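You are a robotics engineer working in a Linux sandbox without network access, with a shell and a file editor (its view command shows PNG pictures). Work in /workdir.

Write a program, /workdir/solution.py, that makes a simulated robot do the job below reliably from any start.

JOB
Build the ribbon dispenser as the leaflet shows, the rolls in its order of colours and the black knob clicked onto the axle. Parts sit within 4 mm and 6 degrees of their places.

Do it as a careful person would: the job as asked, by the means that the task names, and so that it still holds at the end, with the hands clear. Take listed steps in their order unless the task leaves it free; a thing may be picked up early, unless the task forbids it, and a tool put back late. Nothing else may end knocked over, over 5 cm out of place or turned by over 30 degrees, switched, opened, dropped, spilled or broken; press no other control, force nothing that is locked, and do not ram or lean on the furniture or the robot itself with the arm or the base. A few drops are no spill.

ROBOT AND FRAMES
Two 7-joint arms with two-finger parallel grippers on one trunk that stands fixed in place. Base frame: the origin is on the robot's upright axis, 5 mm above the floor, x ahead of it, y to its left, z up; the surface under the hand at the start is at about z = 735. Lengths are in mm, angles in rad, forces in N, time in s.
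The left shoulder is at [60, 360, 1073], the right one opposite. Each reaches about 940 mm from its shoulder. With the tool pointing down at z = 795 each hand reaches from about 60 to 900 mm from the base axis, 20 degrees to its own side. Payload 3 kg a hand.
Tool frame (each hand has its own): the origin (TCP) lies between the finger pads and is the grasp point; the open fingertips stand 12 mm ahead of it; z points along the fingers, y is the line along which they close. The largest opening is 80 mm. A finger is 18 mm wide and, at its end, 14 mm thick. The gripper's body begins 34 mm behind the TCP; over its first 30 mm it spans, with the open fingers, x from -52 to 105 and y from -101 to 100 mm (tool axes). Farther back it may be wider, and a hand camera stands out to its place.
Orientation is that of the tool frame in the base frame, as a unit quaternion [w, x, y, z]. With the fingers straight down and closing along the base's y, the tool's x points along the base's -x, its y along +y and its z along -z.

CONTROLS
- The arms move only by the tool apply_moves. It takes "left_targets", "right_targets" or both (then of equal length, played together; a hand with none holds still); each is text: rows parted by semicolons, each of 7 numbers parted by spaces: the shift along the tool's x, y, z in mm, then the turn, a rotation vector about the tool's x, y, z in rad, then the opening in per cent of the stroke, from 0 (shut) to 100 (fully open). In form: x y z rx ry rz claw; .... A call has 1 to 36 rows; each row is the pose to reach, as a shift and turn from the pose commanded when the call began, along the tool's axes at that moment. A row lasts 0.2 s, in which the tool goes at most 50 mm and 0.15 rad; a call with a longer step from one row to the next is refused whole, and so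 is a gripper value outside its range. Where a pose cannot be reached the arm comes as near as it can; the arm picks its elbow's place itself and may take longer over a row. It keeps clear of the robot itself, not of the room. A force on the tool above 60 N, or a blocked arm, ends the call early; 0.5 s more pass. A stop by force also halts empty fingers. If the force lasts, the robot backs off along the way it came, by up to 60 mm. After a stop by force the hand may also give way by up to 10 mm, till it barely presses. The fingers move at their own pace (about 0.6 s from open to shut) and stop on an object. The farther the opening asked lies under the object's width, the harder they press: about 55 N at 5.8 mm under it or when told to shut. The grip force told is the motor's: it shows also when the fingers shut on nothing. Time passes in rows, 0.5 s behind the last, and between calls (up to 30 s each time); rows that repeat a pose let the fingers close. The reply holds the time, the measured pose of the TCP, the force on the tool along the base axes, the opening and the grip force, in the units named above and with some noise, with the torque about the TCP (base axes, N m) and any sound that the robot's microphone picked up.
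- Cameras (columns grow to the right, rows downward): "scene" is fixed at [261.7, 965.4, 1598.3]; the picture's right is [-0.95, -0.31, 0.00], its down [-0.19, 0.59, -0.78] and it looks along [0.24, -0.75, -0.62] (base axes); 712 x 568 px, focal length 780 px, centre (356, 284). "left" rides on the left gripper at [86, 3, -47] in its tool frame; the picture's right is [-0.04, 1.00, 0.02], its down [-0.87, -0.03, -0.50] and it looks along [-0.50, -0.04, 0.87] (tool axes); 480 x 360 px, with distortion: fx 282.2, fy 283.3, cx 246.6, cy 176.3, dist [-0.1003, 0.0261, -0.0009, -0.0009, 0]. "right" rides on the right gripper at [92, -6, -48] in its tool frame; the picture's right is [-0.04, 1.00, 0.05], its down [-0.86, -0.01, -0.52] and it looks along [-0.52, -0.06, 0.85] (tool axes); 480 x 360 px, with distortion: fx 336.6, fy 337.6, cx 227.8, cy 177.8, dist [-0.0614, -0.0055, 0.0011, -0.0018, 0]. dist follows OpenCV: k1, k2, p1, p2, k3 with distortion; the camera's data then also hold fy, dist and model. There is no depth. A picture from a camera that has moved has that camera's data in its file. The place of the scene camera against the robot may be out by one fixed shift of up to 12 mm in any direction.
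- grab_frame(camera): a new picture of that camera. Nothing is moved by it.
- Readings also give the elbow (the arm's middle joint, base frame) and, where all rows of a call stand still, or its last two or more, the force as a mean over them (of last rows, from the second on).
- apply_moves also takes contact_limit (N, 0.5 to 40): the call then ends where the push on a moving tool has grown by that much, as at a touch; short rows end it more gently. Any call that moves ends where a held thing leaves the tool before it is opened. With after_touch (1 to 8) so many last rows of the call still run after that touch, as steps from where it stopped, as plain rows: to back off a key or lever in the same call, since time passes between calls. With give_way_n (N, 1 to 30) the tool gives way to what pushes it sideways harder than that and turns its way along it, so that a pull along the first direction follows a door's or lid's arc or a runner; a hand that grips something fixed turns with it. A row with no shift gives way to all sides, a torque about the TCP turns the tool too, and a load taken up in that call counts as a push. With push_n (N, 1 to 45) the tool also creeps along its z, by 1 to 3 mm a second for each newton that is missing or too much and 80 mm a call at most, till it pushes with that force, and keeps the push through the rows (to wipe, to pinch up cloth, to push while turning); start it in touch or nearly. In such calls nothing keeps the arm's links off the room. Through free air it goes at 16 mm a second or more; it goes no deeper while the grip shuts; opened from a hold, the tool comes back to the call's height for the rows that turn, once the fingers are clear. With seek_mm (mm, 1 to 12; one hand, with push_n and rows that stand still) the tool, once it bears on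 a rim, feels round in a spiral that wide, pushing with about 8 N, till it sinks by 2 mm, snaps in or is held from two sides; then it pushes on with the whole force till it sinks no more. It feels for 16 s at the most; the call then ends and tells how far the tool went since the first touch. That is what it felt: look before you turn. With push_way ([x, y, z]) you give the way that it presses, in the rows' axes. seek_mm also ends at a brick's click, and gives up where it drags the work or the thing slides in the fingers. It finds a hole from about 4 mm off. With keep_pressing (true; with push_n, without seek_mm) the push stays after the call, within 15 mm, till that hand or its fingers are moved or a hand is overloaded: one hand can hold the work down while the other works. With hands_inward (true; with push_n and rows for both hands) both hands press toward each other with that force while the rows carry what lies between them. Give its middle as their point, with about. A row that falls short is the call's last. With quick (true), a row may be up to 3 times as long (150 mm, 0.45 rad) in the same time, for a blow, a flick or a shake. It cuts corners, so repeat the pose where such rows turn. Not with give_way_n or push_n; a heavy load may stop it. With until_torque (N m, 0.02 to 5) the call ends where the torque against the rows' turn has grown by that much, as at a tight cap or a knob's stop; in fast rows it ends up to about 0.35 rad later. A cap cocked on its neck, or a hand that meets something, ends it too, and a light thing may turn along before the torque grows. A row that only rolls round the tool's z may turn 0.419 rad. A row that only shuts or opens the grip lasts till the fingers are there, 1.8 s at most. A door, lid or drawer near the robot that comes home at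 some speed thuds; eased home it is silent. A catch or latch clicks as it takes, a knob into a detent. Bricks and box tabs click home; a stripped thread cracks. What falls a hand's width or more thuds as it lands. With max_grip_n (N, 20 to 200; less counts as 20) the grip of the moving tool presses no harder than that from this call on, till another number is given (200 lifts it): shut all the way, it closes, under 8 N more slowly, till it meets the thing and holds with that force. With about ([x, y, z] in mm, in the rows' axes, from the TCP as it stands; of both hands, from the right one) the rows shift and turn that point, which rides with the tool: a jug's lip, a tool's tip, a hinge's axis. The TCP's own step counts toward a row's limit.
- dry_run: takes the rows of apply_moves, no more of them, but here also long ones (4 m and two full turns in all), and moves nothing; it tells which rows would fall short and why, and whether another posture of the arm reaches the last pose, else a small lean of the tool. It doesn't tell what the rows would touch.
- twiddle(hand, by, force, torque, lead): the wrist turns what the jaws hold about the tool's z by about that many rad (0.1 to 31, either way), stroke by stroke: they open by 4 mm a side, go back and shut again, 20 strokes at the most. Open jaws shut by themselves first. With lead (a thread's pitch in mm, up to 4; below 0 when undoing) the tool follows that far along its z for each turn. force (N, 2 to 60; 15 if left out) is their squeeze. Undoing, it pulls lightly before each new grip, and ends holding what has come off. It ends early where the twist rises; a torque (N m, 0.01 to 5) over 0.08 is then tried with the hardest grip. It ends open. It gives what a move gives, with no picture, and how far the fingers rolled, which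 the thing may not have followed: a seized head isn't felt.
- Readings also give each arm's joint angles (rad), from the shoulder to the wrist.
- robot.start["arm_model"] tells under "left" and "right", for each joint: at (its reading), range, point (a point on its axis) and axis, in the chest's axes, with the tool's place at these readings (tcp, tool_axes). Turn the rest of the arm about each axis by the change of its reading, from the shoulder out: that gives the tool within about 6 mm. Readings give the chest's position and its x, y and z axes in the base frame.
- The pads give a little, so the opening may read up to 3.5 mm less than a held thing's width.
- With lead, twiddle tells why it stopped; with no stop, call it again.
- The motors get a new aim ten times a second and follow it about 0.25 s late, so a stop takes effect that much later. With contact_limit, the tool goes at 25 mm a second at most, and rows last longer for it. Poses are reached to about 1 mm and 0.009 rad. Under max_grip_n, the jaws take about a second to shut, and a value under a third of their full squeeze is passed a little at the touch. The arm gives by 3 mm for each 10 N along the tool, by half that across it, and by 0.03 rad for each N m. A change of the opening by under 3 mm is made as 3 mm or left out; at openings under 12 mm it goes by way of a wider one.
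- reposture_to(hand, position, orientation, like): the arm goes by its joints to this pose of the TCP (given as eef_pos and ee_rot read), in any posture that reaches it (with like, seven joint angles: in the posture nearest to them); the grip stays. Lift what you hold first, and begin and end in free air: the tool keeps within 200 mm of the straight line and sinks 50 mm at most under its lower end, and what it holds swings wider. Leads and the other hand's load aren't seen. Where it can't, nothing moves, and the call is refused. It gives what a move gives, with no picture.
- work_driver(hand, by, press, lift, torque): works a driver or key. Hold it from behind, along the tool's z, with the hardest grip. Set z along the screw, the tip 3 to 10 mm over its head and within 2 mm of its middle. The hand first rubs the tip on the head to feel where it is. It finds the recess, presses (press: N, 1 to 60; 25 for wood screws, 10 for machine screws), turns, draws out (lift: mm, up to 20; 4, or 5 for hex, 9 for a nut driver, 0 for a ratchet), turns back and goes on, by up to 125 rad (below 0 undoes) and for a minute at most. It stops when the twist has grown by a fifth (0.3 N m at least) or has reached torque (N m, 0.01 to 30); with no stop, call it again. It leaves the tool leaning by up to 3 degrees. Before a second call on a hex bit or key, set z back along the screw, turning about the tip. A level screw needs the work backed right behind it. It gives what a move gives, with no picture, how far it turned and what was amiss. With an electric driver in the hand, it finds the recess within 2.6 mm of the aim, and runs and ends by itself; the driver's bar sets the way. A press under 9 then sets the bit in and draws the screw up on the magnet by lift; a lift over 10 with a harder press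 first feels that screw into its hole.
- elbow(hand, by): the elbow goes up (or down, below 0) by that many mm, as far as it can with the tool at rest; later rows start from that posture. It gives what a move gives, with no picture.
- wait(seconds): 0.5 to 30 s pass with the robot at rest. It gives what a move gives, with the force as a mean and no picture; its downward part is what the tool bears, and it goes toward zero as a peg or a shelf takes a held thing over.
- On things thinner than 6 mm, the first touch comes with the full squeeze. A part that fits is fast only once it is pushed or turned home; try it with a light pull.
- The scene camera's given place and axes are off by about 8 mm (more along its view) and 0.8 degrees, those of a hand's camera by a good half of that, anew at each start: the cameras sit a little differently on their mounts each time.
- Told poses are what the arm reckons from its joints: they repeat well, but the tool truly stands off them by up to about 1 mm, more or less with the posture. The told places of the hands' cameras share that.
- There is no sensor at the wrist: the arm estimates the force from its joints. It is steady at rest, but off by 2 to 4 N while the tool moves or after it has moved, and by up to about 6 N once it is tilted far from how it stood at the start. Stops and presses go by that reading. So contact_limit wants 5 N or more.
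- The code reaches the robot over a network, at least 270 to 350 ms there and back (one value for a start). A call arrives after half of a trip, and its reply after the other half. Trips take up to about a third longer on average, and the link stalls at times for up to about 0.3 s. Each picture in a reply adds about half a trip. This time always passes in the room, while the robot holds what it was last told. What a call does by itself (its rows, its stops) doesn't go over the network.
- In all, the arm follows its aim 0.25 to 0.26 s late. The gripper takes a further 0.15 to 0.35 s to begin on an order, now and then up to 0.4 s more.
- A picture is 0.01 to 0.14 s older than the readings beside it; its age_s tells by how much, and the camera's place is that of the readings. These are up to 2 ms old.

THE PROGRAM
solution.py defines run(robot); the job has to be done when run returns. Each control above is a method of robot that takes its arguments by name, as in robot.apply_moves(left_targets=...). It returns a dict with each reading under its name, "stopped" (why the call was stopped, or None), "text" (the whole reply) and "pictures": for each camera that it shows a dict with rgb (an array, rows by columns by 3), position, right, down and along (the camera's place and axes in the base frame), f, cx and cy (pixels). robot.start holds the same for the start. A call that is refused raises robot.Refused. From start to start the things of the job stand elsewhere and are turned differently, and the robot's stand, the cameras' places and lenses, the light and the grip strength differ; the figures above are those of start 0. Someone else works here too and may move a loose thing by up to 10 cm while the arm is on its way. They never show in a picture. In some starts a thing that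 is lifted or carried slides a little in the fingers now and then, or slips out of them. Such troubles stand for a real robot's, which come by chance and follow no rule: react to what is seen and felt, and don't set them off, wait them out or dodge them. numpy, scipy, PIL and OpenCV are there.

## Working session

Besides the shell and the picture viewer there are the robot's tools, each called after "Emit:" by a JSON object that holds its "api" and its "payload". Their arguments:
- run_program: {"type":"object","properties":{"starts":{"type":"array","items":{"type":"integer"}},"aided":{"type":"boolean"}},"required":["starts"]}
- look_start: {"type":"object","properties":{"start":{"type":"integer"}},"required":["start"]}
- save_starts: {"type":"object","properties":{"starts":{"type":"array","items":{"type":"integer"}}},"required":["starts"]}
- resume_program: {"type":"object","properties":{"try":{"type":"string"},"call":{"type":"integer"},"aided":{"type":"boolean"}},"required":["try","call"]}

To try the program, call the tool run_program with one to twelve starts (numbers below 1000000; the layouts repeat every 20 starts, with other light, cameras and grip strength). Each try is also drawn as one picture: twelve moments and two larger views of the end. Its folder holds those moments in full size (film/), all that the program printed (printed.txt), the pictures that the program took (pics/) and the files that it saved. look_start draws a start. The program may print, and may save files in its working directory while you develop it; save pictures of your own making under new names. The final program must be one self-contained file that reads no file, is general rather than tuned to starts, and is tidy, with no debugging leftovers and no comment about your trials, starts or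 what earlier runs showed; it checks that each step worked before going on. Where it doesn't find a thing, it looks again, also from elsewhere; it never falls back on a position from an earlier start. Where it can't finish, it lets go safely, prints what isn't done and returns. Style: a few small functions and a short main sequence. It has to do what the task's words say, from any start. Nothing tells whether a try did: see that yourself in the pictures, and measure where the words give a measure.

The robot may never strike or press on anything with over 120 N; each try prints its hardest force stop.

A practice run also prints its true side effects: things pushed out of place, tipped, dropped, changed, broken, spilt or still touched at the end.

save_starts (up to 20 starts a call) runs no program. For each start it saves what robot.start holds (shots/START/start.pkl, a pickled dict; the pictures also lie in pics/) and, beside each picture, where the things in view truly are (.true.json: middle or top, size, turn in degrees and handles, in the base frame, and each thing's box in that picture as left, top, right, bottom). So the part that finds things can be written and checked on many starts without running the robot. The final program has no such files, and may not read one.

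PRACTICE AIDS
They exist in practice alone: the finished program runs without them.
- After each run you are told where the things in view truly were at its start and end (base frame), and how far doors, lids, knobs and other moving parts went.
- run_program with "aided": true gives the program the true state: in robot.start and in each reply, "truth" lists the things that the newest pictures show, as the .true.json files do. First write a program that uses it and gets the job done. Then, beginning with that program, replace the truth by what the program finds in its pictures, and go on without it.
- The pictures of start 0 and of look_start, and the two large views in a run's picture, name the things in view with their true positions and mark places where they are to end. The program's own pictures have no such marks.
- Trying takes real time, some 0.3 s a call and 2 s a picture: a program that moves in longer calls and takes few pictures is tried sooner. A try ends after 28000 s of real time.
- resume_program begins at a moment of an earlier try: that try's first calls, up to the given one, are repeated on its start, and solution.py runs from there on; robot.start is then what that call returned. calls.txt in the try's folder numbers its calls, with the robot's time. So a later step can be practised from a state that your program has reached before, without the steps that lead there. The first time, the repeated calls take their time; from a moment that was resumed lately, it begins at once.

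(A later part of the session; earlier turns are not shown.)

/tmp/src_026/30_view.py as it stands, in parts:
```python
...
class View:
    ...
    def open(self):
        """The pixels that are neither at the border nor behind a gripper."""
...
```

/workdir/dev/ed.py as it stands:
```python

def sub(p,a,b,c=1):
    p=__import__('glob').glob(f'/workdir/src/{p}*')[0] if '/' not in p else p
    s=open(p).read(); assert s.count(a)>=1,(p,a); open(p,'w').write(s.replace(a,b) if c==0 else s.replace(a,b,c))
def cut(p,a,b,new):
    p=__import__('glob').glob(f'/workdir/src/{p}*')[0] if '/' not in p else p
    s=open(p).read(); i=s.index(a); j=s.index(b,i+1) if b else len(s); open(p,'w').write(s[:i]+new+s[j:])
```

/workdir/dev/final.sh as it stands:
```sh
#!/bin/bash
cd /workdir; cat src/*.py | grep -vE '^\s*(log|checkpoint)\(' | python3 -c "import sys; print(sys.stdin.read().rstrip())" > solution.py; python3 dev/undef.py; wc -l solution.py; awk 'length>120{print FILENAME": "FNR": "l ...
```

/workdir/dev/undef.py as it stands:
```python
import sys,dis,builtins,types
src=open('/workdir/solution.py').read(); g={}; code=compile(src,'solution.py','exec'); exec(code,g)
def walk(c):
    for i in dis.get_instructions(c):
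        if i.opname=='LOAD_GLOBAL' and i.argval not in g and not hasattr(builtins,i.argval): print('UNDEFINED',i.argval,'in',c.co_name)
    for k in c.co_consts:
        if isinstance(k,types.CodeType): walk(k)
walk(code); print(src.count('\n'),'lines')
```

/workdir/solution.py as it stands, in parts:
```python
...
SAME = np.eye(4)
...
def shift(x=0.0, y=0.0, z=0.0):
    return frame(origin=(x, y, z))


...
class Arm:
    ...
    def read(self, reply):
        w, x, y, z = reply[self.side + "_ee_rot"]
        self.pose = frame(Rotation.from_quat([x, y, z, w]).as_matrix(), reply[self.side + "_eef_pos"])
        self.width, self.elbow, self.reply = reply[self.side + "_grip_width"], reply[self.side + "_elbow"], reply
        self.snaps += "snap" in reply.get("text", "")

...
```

```bash
cd /workdir && cat src/40_parts.py; dev/lr.sh 040_start133 385 545 170 | grep -v "follow base"
```

```text
# ---------------------------------------------------------------- parts and how they can be held

PLAY = 13.0
SPINS = [turn(X, angle) for angle in range(0, 360, 15)]
HALF_TURN = turn(Z, 180)
LEANS = (-90, -60, -45, -30, -15, 0, 15, 30, 45, 60, 90)


@functools.lru_cache(maxsize=None)
def hand_points(width):
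    """Points on the gripper as it closes on a thing of this width; the corners come first."""
    wide, shut = hand_shape(width + PLAY), hand_shape(width)
    lattice = np.mgrid[-52.5:111:4.5, -103.5:104:4.5, -59.2:12:4.5].reshape(3, -1).T
    skin = lattice[np.abs(wide.depth(lattice) - 2.25) < 2.25]
    return np.float32(np.vstack([wide.corners, wide.edges[::3, :3], shut.edges[shut.edges[:, 2] > 9, :3], skin]))


def grasps(width, points, yaws, leans):
    """Tool poses in a part's frame, with the width to close on and a cost that prefers the first points."""
    return [(shift(*point) @ aimed(yaw, lean), width, 0.7 * rank)
            for (rank, point), yaw, lean in itertools.product(enumerate(points), yaws, leans)]


class Fixture(Body):
    """One of the large things that stand level on the table."""

    rests, leeway, round = (SAME,), LEVEL, False

    def __init__(self, name, shape, guess):
        super().__init__(shape, shift(*guess))
        self.name = name


class Part(Body):
    """A part of the kit.

    rests: the ways it can lie, the usual one first
    twins: the turns that leave it looking the same
    landmark: the point of it that shows best
    tipping: how far it may be tilted when it is let go
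    seat: its pose in the dispenser
    way_in, lead: along which direction of the dispenser it is put in, and from how far off
    entry, asides: the poses, against the seat, through which it gets there, and how they are varied if it does not
    caught: so near the end of its way it is past every rim
    snug: it has little play in its seat
    watched: along which directions the other hand looks at it when it is held
    """

    rests, leeway, twins, landmark, tipping = (SAME,), LOOSE, (SAME,), np.zeros(3), 0
    way_in, lead, caught, snug, watched, needs_snap = -Z, 0, 5.5, True, [(X, -X)], False

    def __init__(self, name, shape, scale, holds, seat=(0, 0, 0)):
        super().__init__(shape.scaled(scale))
        self.name, self.seat, self.lead = name, shift(*np.multiply(seat, scale)), self.lead * scale
        self.entry = [shift(*(-short * self.way_in)) for short in (self.lead, -1)]
        self.asides = [SAME] + [shift(*carry(turn(self.way_in, 60 * k), 1.8 * Y)) for k in (0, 2, 4, 3, 5, 1)]
        self.width, self.stays, self.move, self.done = 0, (), None, False
        self.points, self.round = np.float32(self.shape.edges[:, :3]), len(self.twins) >= len(SPINS)
        holds = [(frame(pose[:3, :3], scale * pose[:3, 3]), round(scale * width), cost) for pose, width, cost in holds]
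        self.grasps = [g for g in holds if self.shape.depth(carry(g[0], hand_points(g[1] + 4))).max() < -1]

    def settle(self, relief):
        """Take out a tilt that is too small to tell, the meaningless spin of a round part, and any sinking in."""
        axes = self.pose[:3, :3]
        upright = axes[:, np.argmax(np.abs(axes[2]))]
        tilt = np.cross(upright, Z) * np.sign(upright[2])
        if np.ptp(np.cross(tilt, self.corners)[:, 2]) < 4:
            axes = Rotation.from_rotvec(tilt).as_matrix() @ axes
        if self.round and abs(axes[2, 0]) < 0.99:
            level = unit(np.cross(Z, axes[:, 0]))
            axes = np.c_[axes[:, 0], level, np.cross(axes[:, 0], level)]
        pose = frame(axes, self.pose[:3, 3])
        self.pose = shift(z=np.clip(-relief.lean.gaps(pose[None], self.points).min(), 0, 2)) @ pose


class Base(Part):
    leeway, watched = LEVEL, [(Y, -Y)]

    def __init__(self, scale):
        holds = grasps(59.8, [(0, 0, z) for z in (24.5, 26, 28)], (0, 180), range(-30, 31, 15))
        super().__init__("base", base_shape(), scale, holds)


class Cheek(Part):
    """It is laid askew against the end divider, dipped in with one corner, pushed to the slot's end, set upright."""

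    rests, twins, lead = (SAME, turn(Y, 90), turn(X, 90)), (SAME, HALF_TURN), 23

    def __init__(self, scale, end):
        holds = (grasps(9.8, [(0, 0, 22), (0, -14, 24), (0, 14, 24), (0, -20, 28), (0, 20, 28)], (-90, 90), LEANS)
                 + grasps(55.8, [(0, 0, 22), (-11.5, 0, 20), (11.5, 0, 20)], (0, 180), LEANS))
        seat = (end * SLOT_X, 0, FLOOR_Z + CHEEK_HEIGHT / 2)
        super().__init__("left cheek" if end < 0 else "right cheek", cheek_shape(), scale, holds, seat)
        corner = shift(0, 27.9 * scale, -36 * scale)
        steps = ((0.7, -2.5, 23, 6, 0.75), (0.7, -2.5, 17, 6, 0.75),
                 (-1.7, -2.5, 14.5, 6, 0.75), (-1.7, -2.5, 8.5, 6, 0.75),
                 (-1.3, 1.6, 8.5, 6, -0.2), (-1.3, 1.6, 7.5, 0, -0.2), (-1.1, 1, -1, 0, -0.2))
        self.entry = [shift(end * x, y, z * scale) @ turn(Z, -end * skew) @ corner @ turn(X, -tilt) @ inv(corner)
                      for x, y, z, tilt, skew in steps]
        self.asides = [turn(Z, end * skew) for skew in (0, -0.4, 0.4, -0.8, 0.8)]


class Roll(Part):
    rests, twins, tipping, lead = (SAME, turn(Y, 90)), SPINS + [HALF_TURN @ spin for spin in SPINS], 8, 30
    snug = False

    def __init__(self, scale, colour, pocket):
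        leans = (-90, -65, -43, -35, -25, -17, -10, 0, 10, 17, 25, 35, 43, 65, 90)
        holds = grasps(50, [(0, 0, 4), (0, 0, 7), (-6, 0, 4), (6, 0, 4)], [0], leans)
        seat = ((pocket - 2.5) * PITCH, 0, AXLE_Z)
        super().__init__(list(HUES)[colour] + " roll", roll_shape(colour), scale, holds, seat)


class Axle(Part):
    twins, way_in, lead, watched, landmark = SPINS, -X, 206, [(Y, -Y), (-Z,)], 95 * X

    def __init__(self, scale):
        holds = (grasps(22, [(98, 0, z) for z in (0, 2, 4, 6)], (0, 180), (-25, -12, 0, 15, 25, 40))
                 + grasps(8, [(x, 0, z) for z in (3, 6, 8) for x in (10, 40, 70, -20)], (0, 180), (-20, 0, 20)))
        super().__init__("axle", axle_shape(), scale, holds, (0.7, 0, AXLE_Z))
        self.asides = self.asides[:4]


class Knob(Part):
    rests, twins, tipping, way_in, lead = (turn(Y, 90), SAME, turn(Y, -90)), SPINS, 17, X, 22
    watched, needs_snap = [(-X - Y, -X + Y)], True

    def __init__(self, scale):
        points = [(-4, 0, 3), (-4, 0, 5), (-7.5, 0, 0), (-7.5, 0, 4.5), (7.5, 0, 3)]
        holds = grasps(22, points, (0, 180), (-75, -60, -52, -42, -25, 0, 25, 35, 45, 65, 90))
        super().__init__("knob", knob_shape(), scale, holds, (-100.2, 0, AXLE_Z))


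class Rail(Part):
    rests, twins, lead = (SAME, turn(X, 90)), (SAME, HALF_TURN, turn(X, 180), turn(Y, 180)), 20
    watched, caught = [(Y, -Y)], 8

    def __init__(self, scale):
        points = [(x, 0, z) for z in (3, 6, 9, 11.5, 13.5) for x in sorted(range(-90, 91, 15), key=abs)]
        holds = grasps(21.8, points, [0], (0, -20, 20))
        super().__init__("rail", rail_shape(), scale, holds, (0, 0, FLOOR_Z + CHEEK_HEIGHT + 5.9))


[385 815s] grip2 yellow roll s0.52 e[-0.3 -3.2 -1. ] [  2.5  -0.   -3.1   0.  -10.3   0.4]
[385 815s] plan yellow roll w45 l(613,1,876 y-90 l-10 d552 r-19)>l(613,3,786 y-90 l0 d576 r-12)
[388 817s]    follow yellow roll s0.67 e[ 0.  -2.4 -2.7] 1.08 [-1.7 -0.2  3.2  0.3 10.   0. ]
[388 817s] grip yellow roll s0.67 e[-0.2 -0.7  0.5] [-1.7 -0.2  3.2  0.  10.   0. ] 1 44.90
[392 824s]    follow yellow roll s0.81 e[-0.9 -1.4 -2.7] 0.55 [ 4.6 -0.   1.8  0.1  1.5  0. ]
[395 833s] grip2 yellow roll s0.81 e[-0.9 -1.4 -2.7] [-0.  0. -0.  0.  0.  0.]
[397 836s] sight base s0.96 e[ 0.1 -0.6  0.8] [ 0.7 -0.1 -0.   0.  -0.  -0.1]
[398 839s]    at [-0.5  0.  28.2  0.1  0.   0.1]
[399 842s]    move: {'contact_limit': 11}  11 (left hand): touch;  l[ 2.9   0.1  -0.3  -0.01  0.31 -0.13][613.   1. 795.]
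[400 842s] in [ 1.2  0.4  9.6 -0.1 -0.1  0.1] base s0.90 e[ 0.2 -0.6  0.8]
[402 847s]    at [ 0.6  2.2 27.8  0.  -0.1  0.1]
[403 850s]    move: {'contact_limit': 11}  11 (left hand): touch;  l[ 2.4  -0.3   1.3   0.27  0.2   0.31][615.   3. 796.]
[404 850s] in [0.  2.2 9.8 0.2 0.1 0.3] base s0.90 e[ 0.1 -0.3  0.8]
[406 854s]    at [ 1.4 -0.4 26.9  0.1  0.2 -0.3]
[407 857s]    move: {'contact_limit': 11}  11 (left hand): touch;  l[1.8  0.2  1.1  0.04 0.21 0.19][612.   1. 795.]
[408 857s] in [ 2.4 -0.4  8.9  0.1  0.2 -0.3] base s0.84 e[ 0.1 -0.2  0.8]
[410 861s]    at [-1.6 -0.8 27.3 -0.3 -0.2 -0.3]
[411 864s]    move: {'contact_limit': 11}  11 (left hand): touch;  l[ 0.9  -0.9   1.3   0.13  0.12  0.21][612.   4. 796.]
[412 864s] in [-0.9 -0.3 10.1 -0.3 -0.2 -0.4] base s0.88 e[ 0.3 -0.3  0.8]
[414 869s]    at [ 0.6 -1.9 27.5  0.2  0.1  0.1]
[415 872s]    move: {'contact_limit': 11}  11 (left hand): touch;  l[ 0.2   0.3  -0.2   0.1  -0.02  0.31][612.   2. 796.]
[416 872s] in [ 0.6 -0.7  9.7  0.2  0.1  0.2] base s0.87 e[ 0.2 -0.3  0.8]
[418 876s]    at [-1.9  0.8 27.8  0.2  0.1  0.2]
[419 879s]    move: {'contact_limit': 11}  10 (left hand): touch;  l[1.7  0.3  0.6  0.17 0.04 0.11][614.   4. 796.]
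[420 879s] in [-1.1  1.1 10.2  0.3  0.   0.1] base s0.87 e[ 0.5 -0.3  0.8]
[422 883s]    at [ 1.2  1.1 27.7 -0.1 -0.2  0.1]
[423 886s]    move: {'contact_limit': 11}  11 (left hand): touch;  l[ 1.6   0.7  -0.7   0.15 -0.03  0.19][614.   1. 795.]
[424 886s] in [ 1.9  1.5  9.  -0.1 -0.2  0.1] base s0.90 e[ 0.4 -0.5  0.8]
[425 889s] TROUBLE the yellow roll did not go in
[440 912s] find base s0.90 e[0.2 0.4 0.8] True 25 0.42 [612.6  -9.6 745.1] [ 0. -1.  0.]
[444 924s] checkpoint
[444 924s] plan yellow roll w45 l(664,365,936 y-0 l0 d521 r44)>l(613,4,786 y-90 l0 d576 r-12)
[447 929s]    follow yellow roll s0.49 e[-0.5 -1.5 -4.4] 1.10 [-2.1  0.1  6.2  0.1 14.6  0. ]
[447 929s] grip yellow roll s0.49 e[-0.4  0.8  1.7] [-2.1  0.1  6.2 -0.  14.6  0. ] 1 45.20
[451 936s]    follow yellow roll s0.66 e[-0.5 -1.5 -4.4] 0 [ 4.7  0.1  1.9  0.1  4.9 -0.1]
[454 945s] grip2 yellow roll s0.66 e[-0.5 -1.5 -4.4] [ 0.1  0.   0.1  0.  -0.   0. ]
[456 948s] sight base s0.91 e[ 0.1 -0.4  0.8] [ 0.8 -0.1 -0.   0.  -0.  -0. ]
[457 951s]    at [ 0.1 -0.5 27.8  0.   0.1  0.1]
[458 954s]    move: {'contact_limit': 11}  10 (left hand): touch;  l[ 2.9  -1.    1.5   0.19  0.38 -0.15][613.   2. 796.]
[459 954s] in [ 1.1  0.6  9.8 -0.1 -0.   0.2] base s0.88 e[ 0.1 -0.5  0.8]
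[461 958s]    at [-0.1  2.5 26.8 -0.2  0.3 -0.2]
[462 961s]    move: {'contact_limit': 11}  11 (left hand): touch;  l[2.   1.2  0.5  0.1  0.17 0.15][615.   2. 795.]
[463 961s] in [ 1.2  2.   9.4 -0.2  0.3 -0.2] base s0.85 e[ 0.2 -0.6  0.8]
[465 965s]    at [ 1.  -0.7 27.2  0.2 -0.1 -0.1]
[466 968s]    move: {'contact_limit': 11}  11 (left hand): touch;  l[-0.4   0.4   1.4   0.02  0.1   0.24][612.  -0. 794.]
[467 968s] in [ 3.4 -1.   8.6  0.2 -0.1 -0.1] base s0.87 e[ 0.2 -0.5  0.8]
[469 972s]    at [-2.1 -0.8 27.7 -0.1  0.2  0.5]
[470 975s]    move: {'contact_limit': 11}  10 (left hand): touch;  l[1.7  0.   1.   0.03 0.33 0.13][612.   3. 795.]
[471 975s] in [ 0.2 -0.9  9.7 -0.2  0.3  0.3] base s0.85 e[ 0.3 -0.4  0.8]
[473 980s]    at [ 0.2 -1.8 27.7  0.  -0.3 -0.1]
[474 983s]    move: {'contact_limit': 11}  11 (left hand): touch;  l[ 0.3  -1.6  -0.1   0.41  0.05  0.25][611.   2. 795.]
[475 983s] in [ 0.6 -1.7  9.5 -0.1 -0.3 -0.1] base s0.87 e[ 0.6 -0.5  0.8]
[477 987s]    at [-1.4  0.6 27.6 -0.1 -0.3 -0.1]
[478 990s]    move: {'contact_limit': 11}  11 (left hand): touch;  l[ 3.3  -1.2   0.3   0.17  0.49  0.24][614.   4. 796.]
[479 990s] in [-1.8  1.8  9.9  0.1 -0.2  0.1] base s0.90 e[ 0.3 -0.6  0.8]
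[481 994s]    at [ 1.8  1.2 28.1 -0.1  0.2  0.1]
[482 997s]    move: {'contact_limit': 11}  11 (left hand): touch;  l[ 0.3  -0.5   0.4   0.31 -0.05  0.27][613.  -0. 794.]
[483 997s] in [ 3.1  0.6  8.8 -0.3  0.2  0.1] base s0.86 e[ 0.4 -0.4  0.8]
[484 1000s] TROUBLE the yellow roll did not go in
[492 1015s]    move: {'contact_limit': 11}  11 (left hand): touch;  l[ 2.6  -0.6   0.3   0.36  0.36  0.09][720.  26. 771.]
[506 1037s] find base s0.91 e[0.4 0.3 0.9] True 25 0.42 [612.7  -9.7 745.1] [ 0. -1. -0.]
[541 1090s]    follow board s0.94 0.84 [-0.4  0.4 -0.   0.  -0.  -0.1]
[541 1090s] find rail s0.99 e[ 0.4 -0.1  1.4] True 25 0.76 [ 530.4 -255.1  750.4] [-0.28  0.96 -0.  ]
```

```bash
cd /workdir && for d in runs/0{19,21,22,23,24,25,26,28,36,40}_start*; do [ -f $d/log.txt ] && echo "$(basename $d) $(grep -E '\] in \[ *1[5-9][0-9]\.|\] in \[ *20[0-9]\.|axle did not' $d/log.txt | sed -E 's/.*\] in \[ *([0-9]+).*/\1/; s/.*TROUBLE.*/X/' | tr '\n' ' ')"; done 2>/dev/null | awk 'NF>2{print} NF==2{n++} END{print n" first time"}'
```

```text
025_start13 178 178 178 178 173 178 178 X 165 
028_start109 193 186 193 180 
040_start128 186 186 186 186 X 173 
35 first time
```

```bash
cd /workdir && grep -nE "axle|\] in \[ *1[5-9][0-9]\.|at \[ *(19|20)[0-9]" runs/028_start109/log.txt | sed -n '3,40p' | cut -c1-150; echo; grep -E "axle" runs/040_start128/log.txt | head -12 | cut -c1-150; ls runs/040_start128 | grep -E "^f5[2-9]"
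```

```text
217:[589 1230s] plan axle w8 r(671,-236,749 y68 l-1 d547 r12)>r(629,-455,743 y-30 l-0 d504 r-66) via
218:[592 1240s]    follow axle s0.86 e[ 0.6 -0.  -4. ] 0.75 [-0.9 -0.4  0.  -0.  -0.   0.1]
219:[592 1240s] pick axle s0.86 e[ 0.6 -0.  -4. ] (0.75 0.13)
220:[600 1255s]    follow axle s0.85 e[-0.3  1.2 -4.6] 0.58 [-47.1  -0.5 -60.2  -0.3 -61.1   0.1]
221:[600 1255s] grip axle s0.85 e[-0.3  1.2 -4.6] [-0. -0.  0.  0.  0.  0.] 1 6.80
222:[612 1275s] find axle s0.72 e[ 0.5 -0.9 -0.5] True 25 0.62 [ 621.5 -448.9  738.5] [ 0.88 -0.48 -0.  ]
223:[612 1275s] plan axle w22 r(708,-496,744 y-208 l-25 d674 r122)>r(613,-105,769 y90 l-25 d506 r40)
224:[617 1285s]    follow axle s0.80 e[0.4 0.2 0.6] 0.62 [-0.5  3.3  0.   0.  -0.  -2.1]
225:[617 1285s] pick axle s0.80 e[0.4 0.2 0.6] (0.65 0.69)
226:[626 1301s]    follow axle s0.90 e[-0.1 -0.   1.8] 0 [  5.5   0.1 -75.2  -0.  -24.6  -0.1]
227:[626 1301s] grip axle s0.90 e[-0.1 -0.   1.8] [ 0.   0.   0.1 -0.  -0.   0. ] 1 20.80
230:[635 1320s]    follow axle s0.64 e[-0.5  0.1  1.7] 0.82 [ 0.1 -0.1 -2.6 -0.  -1.9  0.1]
231:[635 1320s] grip axle s0.64 e[-0.5 -0.  -0.9] [ 0.1 -0.1 -2.6 -0.  -1.9  0.1] 3 20.80
232:[639 1331s]    at [206.5   0.9   0.9   0.1   0.1  -0.1]
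234:[642 1334s] in [193.5  -1.3  -1.1   0.1   0.2  -0.7] base s0.65 e[ 0.7 -0.7 -2.5]
235:[644 1339s]    at [205.6   2.2  -0.9   0.1   0.   -0.2]
237:[647 1342s] in [186.8  -1.6   0.3   0.1   0.1  -0.8] base s0.67 e[ 0.5 -0.8 -2.5]
238:[649 1348s]    at [206.   -2.3  -1.2   0.1  -0.   -0.1]
240:[652 1350s] in [193.6   0.4  -2.1   0.   -0.1   0.4] base s0.64 e[ 0.1 -1.1 -2.5]
241:[654 1356s]    at [205.4  -0.1   2.5   0.   -0.    0. ]
243:[657 1358s] in [180.8  -1.7   1.9   0.   -0.    0. ] base s0.87 e[ 0.1 -1.1 -2.5]
250:[681 1413s] check axle s0.42 e[-1.4  1.4 -2.4] 0.93 [-0.2  0.2 -0.2 -0.   0.4  0.4] [0.98, 0.95, 0.69, 0.57, 0.44, 0.34]

[113 236s] find axle s0.89 e[-0.4  0.6  0.1] True 230 0.63 [ 680.6 -187.4  760.1] [-0.78  0.62  0.04]
[483 989s] find axle s0.75 e[-0.7  0.9 -0.6] True 25 0.61 [ 680.3 -187.1  760.4] [-0.78  0.63  0.03]
[483 989s] plan axle w8 r(673,-181,767 y-39 l2 d563 r-99)>r(662,-355,764 y30 l-0 d524 r-15) via
[487 1003s]    follow axle s0.61 e[-2.2  0.7 -0.2] 0.56 [ 0.8  1.  -0.3  0.  -0.   0.8]
[487 1003s] pick axle s0.61 e[-2.2  0.7 -0.2] (1.55 0.79)
[495 1018s]    follow axle s0.95 e[-0.5 -0.2  0.4] 0.50 [  0.9  -0.1 -23.1  -0.  -12.5  -0.1]
[495 1018s] grip axle s0.95 e[-0.5 -0.2  0.4] [-0.1  0.  -0.   0.  -0.   0.1] 1 6.40
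[510 1043s] find axle s0.76 e[ 0.7  0.6 -0.9] True 25 0.61 [ 669.7 -351.4  754.1] [-0.87 -0.5   0.04]
[510 1043s] plan axle w21 r(589,-398,762 y30 l-23 d408 r5)>r(651,-57,786 y-255 l-25 d573 r51)
[514 1052s]    follow axle s0.86 e[0.3 0.1 0.3] 0.76 [ 0.7  0.3 -0.  -0.   0.  -0.2]
[514 1052s] pick axle s0.86 e[0.3 0.1 0.3] (0.62 0.23)
[525 1071s]    follow axle s0.65 e[0.  0.5 0.6] 0.65 [ 12.5   0.2 -55.9   0.1 -21.9  -0.1]
f525_follow_axle.jpg
f533_follow_axle.jpg
f533_follow_base.jpg
f540_follow_base.jpg
f545_follow_base.jpg
f550_follow_base.jpg
f555_follow_base.jpg
f572_find_base.jpg
f581_follow_axle.jpg
f590_follow_axle.jpg
f590_follow_base.jpg
f597_follow_base.jpg
```

```bash
cd /workdir && python3 - <<'E'
exec(open('/workdir/dev/ed.py').read())
sub('40','self.asides = self.asides[:4]','self.asides = [SAME, shift(z=2.5)]')
E
grep ELBOW runs/040_start128/log.txt | cut -c1-200; grep -n checkpoint runs/040_start128/log.txt | tail -4; cp -r src /tmp/src_040; dev/final.sh; python3 -m pyflakes solution.py 2>/dev/null | head
```

```text
[516 1058s]    ELBOW apply_moves 153.60 [282.0, -460.1, 1291.1] [588.2, -399.4, 770.1] [-0.611, 0.616, 0.579]
[517 1060s]    ELBOW apply_moves 149.39 [286.0, -464.1, 1284.1] [588.2, -398.9, 762.4] [-0.616, 0.644, 0.583]
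[518 1061s]    ELBOW apply_moves 149.39 [286.0, -464.1, 1284.1] [588.2, -398.9, 762.3] [-0.616, 0.644, 0.583]
195:[576 1163s] checkpoint
213:[624 1268s] checkpoint
230:[727 1450s] checkpoint
262:[809 1606s] checkpoint
1945 lines
1945 solution.py
```

Emit:
{"api": "run_program", "payload": {"starts": [201,202,204,205,207,208]}}

```text
start 201: the program ran to its end; ended at 1423 s after 674 calls; force stops 1, the hardest at 60 N; side effects: none; picture: runs/041_start201/film.png
truly, at the start (base frame, mm): ribbon dispenser base middle [622.0, -62.0, 745.0], turned -94.0 degrees; ribbon roll middle [572.0, 289.0, 762.0], turned -6.0 degrees; ribbon roll middle [673.0, 205.0, 762.0], turned -6.0 degrees; ribbon roll middle [678.0, 254.0, 762.0], turned -6.0 degrees; ribbon roll middle [568.0, 240.0, 762.0], turned -6.0 degrees; ribbon roll middle [668.0, 156.0, 762.0], turned -6.0 degrees; ribbon roll middle [563.0, 191.0, 762.0], turned -6.0 degrees; wooden cheek middle [713.0, -307.0, 776.0], turned 116.0 degrees; wooden cheek middle [749.0, -354.0, 776.0], turned 116.0 degrees; steel axle middle [639.0, -359.0, 748.0], turned -176.0 degrees; wooden rail middle [570.0, -438.0, 747.0], turned 115.0 degrees; black end knob middle [584.0, -241.0, 739.0], turned -9.0 degrees; parts board middle [618.0, 223.0, 743.0], turned -96.0 degrees; parts board middle [665.0, -363.0, 741.0], turned -64.0 degrees; yellow t-shirt middle [813.0, 553.0, 763.0], its own corners (two of the hem, then the upper outer ends) [[891.0, 563.0, 733.0], [820.0, 550.0, 732.0], [756.0, 647.0, 732.0], [873.0, 480.0, 732.0]], the middle of its top edge [727.0, 569.0, 736.0], 20% lying open
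truly, at the end (base frame, mm): ribbon dispenser base middle [606.0, -38.0, 745.0], turned -90.0 degrees; ribbon roll middle [613.0, 23.0, 766.0], turned 180.0 degrees; ribbon roll middle [613.0, -1.0, 766.0], turned 0.0 degrees; ribbon roll middle [613.0, -27.0, 766.0], turned 0.0 degrees; ribbon roll middle [613.0, -51.0, 766.0], turned 0.0 degrees; ribbon roll middle [613.0, -76.0, 766.0], turned 0.0 degrees; ribbon roll middle [613.0, -99.0, 765.0], turned 180.0 degrees; wooden cheek middle [613.0, 42.0, 780.0], turned 90.0 degrees; wooden cheek middle [613.0, -119.0, 780.0], turned 90.0 degrees; steel axle middle [612.0, -40.0, 765.0], turned 180.0 degrees; wooden rail middle [614.0, -38.0, 814.0], turned -90.0 degrees; black end knob middle [612.0, 56.0, 765.0], turned 0.0 degrees; parts board middle [618.0, 223.0, 743.0], turned -96.0 degrees; parts board middle [666.0, -362.0, 741.0], turned -64.0 degrees
The ribbon dispenser is built.

start 202: the program ran to its end; ended at 1651 s after 847 calls; force stops 0; side effects: none; picture: runs/041_start202/film.png
truly, at the start (base frame, mm): ribbon dispenser base middle [712.0, 165.0, 763.0], turned 166.0 degrees; ribbon roll middle [738.0, 462.0, 781.0], turned 10.0 degrees; ribbon roll middle [750.0, 413.0, 781.0], turned -151.0 degrees; ribbon roll middle [637.0, 413.0, 781.0], turned 10.0 degrees; ribbon roll middle [648.0, 364.0, 781.0], turned 16.0 degrees; ribbon roll middle [625.0, 461.0, 781.0], turned -170.0 degrees; ribbon roll middle [761.0, 365.0, 781.0], turned -103.0 degrees; wooden cheek middle [813.0, -214.0, 795.0], turned 66.0 degrees; wooden cheek middle [782.0, -284.0, 795.0], turned 66.0 degrees; steel axle middle [699.0, -220.0, 767.0], turned 156.0 degrees; wooden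 rail middle [585.0, -151.0, 755.0], turned 62.0 degrees; black end knob middle [806.0, -173.0, 763.0], turned -153.0 degrees; parts board middle [691.0, 412.0, 761.0], turned -77.0 degrees; parts board middle [719.0, -225.0, 759.0], turned -114.0 degrees
truly, at the end (base frame, mm): ribbon dispenser base middle [595.0, 86.0, 763.0], turned -89.0 degrees; ribbon roll middle [602.0, 148.0, 784.0], turned -179.0 degrees; ribbon roll middle [602.0, 123.0, 784.0], turned -179.0 degrees; ribbon roll middle [602.0, 98.0, 784.0], turned 1.0 degrees; ribbon roll middle [602.0, 73.0, 784.0], turned 1.0 degrees; ribbon roll middle [603.0, 49.0, 784.0], turned 1.0 degrees; ribbon roll middle [603.0, 23.0, 784.0], turned 1.0 degrees; wooden cheek middle [603.0, 4.0, 798.0], turned 91.0 degrees; wooden cheek middle [601.0, 168.0, 798.0], turned 91.0 degrees; steel axle middle [603.0, 85.0, 783.0], turned -179.0 degrees; wooden rail middle [603.0, 86.0, 833.0], turned 91.0 degrees; black end knob middle [602.0, 183.0, 783.0], turned -179.0 degrees; parts board middle [691.0, 413.0, 761.0], turned -77.0 degrees
Trying again, as no way was found to take the rail.
The ribbon dispenser is built.

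start 204: the program ran to its end; ended at 1623 s after 798 calls; force stops 0; side effects: none; picture: runs/041_start204/film.png
truly, at the start (base frame, mm): ribbon dispenser base middle [724.0, -75.0, 763.0], turned -33.0 degrees; ribbon roll middle [802.0, 123.0, 780.0], turned 90.0 degrees; ribbon roll middle [691.0, 239.0, 780.0], turned 163.0 degrees; ribbon roll middle [798.0, 219.0, 780.0], turned -178.0 degrees; ribbon roll middle [693.0, 191.0, 780.0], turned 167.0 degrees; ribbon roll middle [800.0, 171.0, 780.0], turned 141.0 degrees; ribbon roll middle [695.0, 143.0, 780.0], turned 117.0 degrees; wooden cheek middle [870.0, -396.0, 793.0], turned 83.0 degrees; wooden cheek middle [861.0, -469.0, 793.0], turned 83.0 degrees; steel axle middle [783.0, -425.0, 762.0], turned 81.0 degrees; wooden rail middle [646.0, -315.0, 755.0], turned -92.0 degrees; black end knob middle [796.0, -509.0, 763.0], turned -79.0 degrees; parts board middle [744.0, 181.0, 761.0], turned -88.0 degrees; parts board middle [786.0, -432.0, 758.0], turned -97.0 degrees
truly, at the end (base frame, mm): ribbon dispenser base middle [666.0, -55.0, 763.0], turned -90.0 degrees; ribbon roll middle [673.0, 6.0, 783.0], turned -180.0 degrees; ribbon roll middle [673.0, -20.0, 783.0], turned 0.0 degrees; ribbon roll middle [674.0, -43.0, 783.0], turned -180.0 degrees; ribbon roll middle [674.0, -68.0, 783.0], turned 0.0 degrees; ribbon roll middle [674.0, -90.0, 783.0], turned 0.0 degrees; ribbon roll middle [674.0, -116.0, 783.0], turned 1.0 degrees; wooden cheek middle [673.0, 24.0, 797.0], turned 90.0 degrees; wooden cheek middle [675.0, -134.0, 797.0], turned 91.0 degrees; steel axle middle [674.0, -56.0, 782.0], turned -179.0 degrees; wooden rail middle [674.0, -54.0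, 831.0], turned -90.0 degrees; black end knob middle [673.0, 38.0, 782.0], turned -179.0 degrees
Trying again, as the fingers did not close on the knob.
Trying again, as no way was found to take the knob.
The ribbon dispenser is built.

start 205: the program ran to its end; ended at 1501 s after 768 calls; force stops 0; side effects: none; picture: runs/041_start205/film.png
truly, at the start (base frame, mm): ribbon dispenser base middle [599.0, 157.0, 753.0], turned -142.0 degrees; ribbon roll middle [650.0, 361.0, 770.0], turned 7.0 degrees; ribbon roll middle [532.0, 420.0, 770.0], turned 7.0 degrees; ribbon roll middle [538.0, 371.0, 770.0], turned 7.0 degrees; ribbon roll middle [637.0, 459.0, 770.0], turned 7.0 degrees; ribbon roll middle [525.0, 470.0, 770.0], turned 7.0 degrees; ribbon roll middle [644.0, 410.0, 770.0], turned 7.0 degrees; wooden cheek middle [704.0, -226.0, 784.0], turned 85.0 degrees; wooden cheek middle [723.0, -279.0, 784.0], turned 92.0 degrees; steel axle middle [615.0, -251.0, 755.0], turned -136.0 degrees; wooden rail middle [508.0, -119.0, 752.0], turned 83.0 degrees; black end knob middle [710.0, -178.0, 753.0], turned 59.0 degrees; parts board middle [585.0, 415.0, 751.0], turned -83.0 degrees; parts board middle [641.0, -252.0, 748.0], turned -88.0 degrees
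truly, at the end (base frame, mm): ribbon dispenser base middle [588.0, 157.0, 753.0], turned -79.0 degrees; ribbon roll middle [584.0, 219.0, 773.0], turned 11.0 degrees; ribbon roll middle [589.0, 195.0, 774.0], turned 11.0 degrees; ribbon roll middle [594.0, 171.0, 774.0], turned 11.0 degrees; ribbon roll middle [598.0, 145.0, 773.0], turned 11.0 degrees; ribbon roll middle [603.0, 123.0, 774.0], turned 11.0 degrees; ribbon roll middle [607.0, 97.0, 774.0], turned 11.0 degrees; wooden cheek middle [581.0, 239.0, 788.0], turned 101.0 degrees; wooden cheek middle [611.0, 79.0, 788.0], turned 101.0 degrees; steel axle middle [596.0, 157.0, 773.0], turned -169.0 degrees; wooden rail middle [596.0, 159.0, 823.0], turned 100.0 degrees; parts board middle [586.0, 415.0, 751.0], turned -82.0 degrees; parts board middle [641.0, -252.0, 748.0], turned -88.0 degrees
Trying again, as the axle did not go in.
The ribbon dispenser is built.

start 207: the program ran to its end; ended at 1558 s after 760 calls; force stops 0; side effects: none; picture: runs/041_start207/film.png
truly, at the start (base frame, mm): ribbon dispenser base middle [701.0, -54.0, 756.0], turned -137.0 degrees; ribbon roll middle [701.0, 293.0, 772.0], turned -150.0 degrees; ribbon roll middle [767.0, 181.0, 772.0], turned 156.0 degrees; ribbon roll middle [680.0, 249.0, 772.0], turned -166.0 degrees; ribbon roll middle [722.0, 337.0, 773.0], turned 73.0 degrees; ribbon roll middle [788.0, 225.0, 772.0], turned 160.0 degrees; ribbon roll middle [809.0, 269.0, 772.0], turned -164.0 degrees; wooden cheek middle [809.0, -302.0, 786.0], turned 86.0 degrees; wooden cheek middle [804.0, -376.0, 786.0], turned 86.0 degrees; steel axle middle [683.0, -359.0, 754.0], turned 167.0 degrees; wooden rail middle [601.0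, -334.0, 757.0], turned -61.0 degrees; black end knob middle [771.0, -429.0, 755.0], turned 15.0 degrees; parts board middle [743.0, 260.0, 754.0], turned -115.0 degrees; parts board middle [726.0, -343.0, 751.0], turned -94.0 degrees
truly, at the end (base frame, mm): ribbon dispenser base middle [635.0, 15.0, 756.0], turned -86.0 degrees; ribbon roll middle [638.0, 77.0, 776.0], turned -176.0 degrees; ribbon roll middle [640.0, 52.0, 776.0], turned -176.0 degrees; ribbon roll middle [642.0, 27.0, 776.0], turned 4.0 degrees; ribbon roll middle [644.0, 4.0, 776.0], turned -176.0 degrees; ribbon roll middle [646.0, -21.0, 776.0], turned 4.0 degrees; ribbon roll middle [648.0, -46.0, 776.0], turned -176.0 degrees; wooden cheek middle [637.0, 96.0, 790.0], turned 94.0 degrees; wooden cheek middle [649.0, -64.0, 790.0], turned 94.0 degrees; steel axle middle [642.0, 15.0, 775.0], turned -176.0 degrees; wooden rail middle [643.0, 17.0, 824.0], turned 94.0 degrees
Trying again, as the left arm stopped short (stopped in row 5 (left hand): the held thing left the tool; the commanded pose is now the measured one).
The ribbon dispenser is built.

start 208: the program ran to its end; ended at 1898 s after 920 calls; force stops 0; side effects: none; picture: runs/041_start208/film.png
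truly, at the start (base frame, mm): ribbon dispenser base middle [658.0, 66.0, 762.0], turned -150.0 degrees; ribbon roll middle [694.0, 290.0, 779.0], turned -35.0 degrees; ribbon roll middle [600.0, 385.0, 779.0], turned -16.0 degrees; ribbon roll middle [684.0, 241.0, 779.0], turned 109.0 degrees; ribbon roll middle [590.0, 336.0, 779.0], turned -16.0 degrees; ribbon roll middle [581.0, 287.0, 779.0], turned -18.0 degrees; ribbon roll middle [704.0, 339.0, 779.0], turned 171.0 degrees; wooden cheek middle [750.0, -119.0, 793.0], turned 103.0 degrees; wooden cheek middle [775.0, -170.0, 793.0], turned 107.0 degrees; steel axle middle [681.0, -188.0, 760.0], turned 39.0 degrees; wooden rail middle [547.0, -264.0, 760.0], turned 91.0 degrees; black end knob middle [625.0, -223.0, 761.0], turned 167.0 degrees; parts board middle [681.0, -184.0, 757.0], turned -77.0 degrees; parts board middle [640.0, 314.0, 760.0], turned -101.0 degrees
truly, at the end (base frame, mm): ribbon dispenser base middle [616.0, 54.0, 762.0], turned -74.0 degrees; ribbon roll middle [606.0, 116.0, 783.0], turned 16.0 degrees; ribbon roll middle [613.0, 91.0, 783.0], turned 16.0 degrees; ribbon roll middle [620.0, 67.0, 783.0], turned 16.0 degrees; ribbon roll middle [627.0, 43.0, 783.0], turned -164.0 degrees; ribbon roll middle [633.0, 20.0, 783.0], turned -164.0 degrees; ribbon roll middle [641.0, -5.0, 783.0], turned -164.0 degrees; wooden cheek middle [646.0, -23.0, 797.0], turned 106.0 degrees; wooden cheek middle [601.0, 135.0, 797.0], turned 106.0 degrees; steel axle middle [625.0, 55.0, 782.0], turned -164.0 degrees; wooden rail middle [623.0, 56.0, 832.0], turned 105.0 degrees; black end knob middle [598.0, 149.0, 782.0], turned -164.0 degrees; parts board middle [640.0, 313.0, 760.0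], turned -101.0 degrees
Trying again, as the right arm stopped short (stopped in row 8 (right hand): the held thing left the tool; the commanded pose is now the measured one).
Trying again, as the rail has slipped in the fingers.
The ribbon dispenser is built.
```

```bash
cd /workdir; cat dev/sheet.py; ls runs/041_start201 | head; grep -n -i -E "force|60" runs/041_start201/calls.txt | head -5 | cut -c1-200; head -3 runs/041_start201/calls.txt | cut -c1-300; python3 dev/sheet.py /tmp/s.png runs/041_start*
```

```text
import sys,glob,json,cv2,numpy as np
rows=[]
for d in sys.argv[2:]:
    fs=sorted(f for f in glob.glob(d+'/pics/*.png') if 'scene' not in f)
    js=[json.load(open(f[:-4]+'.json')) for f in fs]
    leaf=[f for f,j in zip(fs[20:45],js[20:45]) if j['along'][0]>0.75 and j['along'][2]>-0.62 and j['position'][0]>560]
    def up(f):
        im=cv2.imread(f); j=json.load(open(f[:-4]+'.json'))
        return im[::-1,::-1].copy() if j['down'][2]>0 else im
    ims=[cv2.resize(up(leaf[-1])[60:300,110:430],(480,360),interpolation=cv2.INTER_CUBIC),up(fs[-2]),up(fs[-1])]
    row=np.hstack(ims); cv2.putText(row,d.split('start')[-1],(5,25),0,0.9,(0,0,255),2); rows.append(row)
cv2.imwrite(sys.argv[1],np.vstack(rows))
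calls.txt
film
film.png
pics
printed.txt
solution.py
32:32 60.4 s dry_run
60:60 104.5 s apply_moves
160:160 354.9 s grab_frame
260:260 573.4 s apply_moves
274:274 602.6 s apply_moves
1 1.8 s apply_moves
2 3.6 s reposture_to
3 5.7 s apply_moves
```

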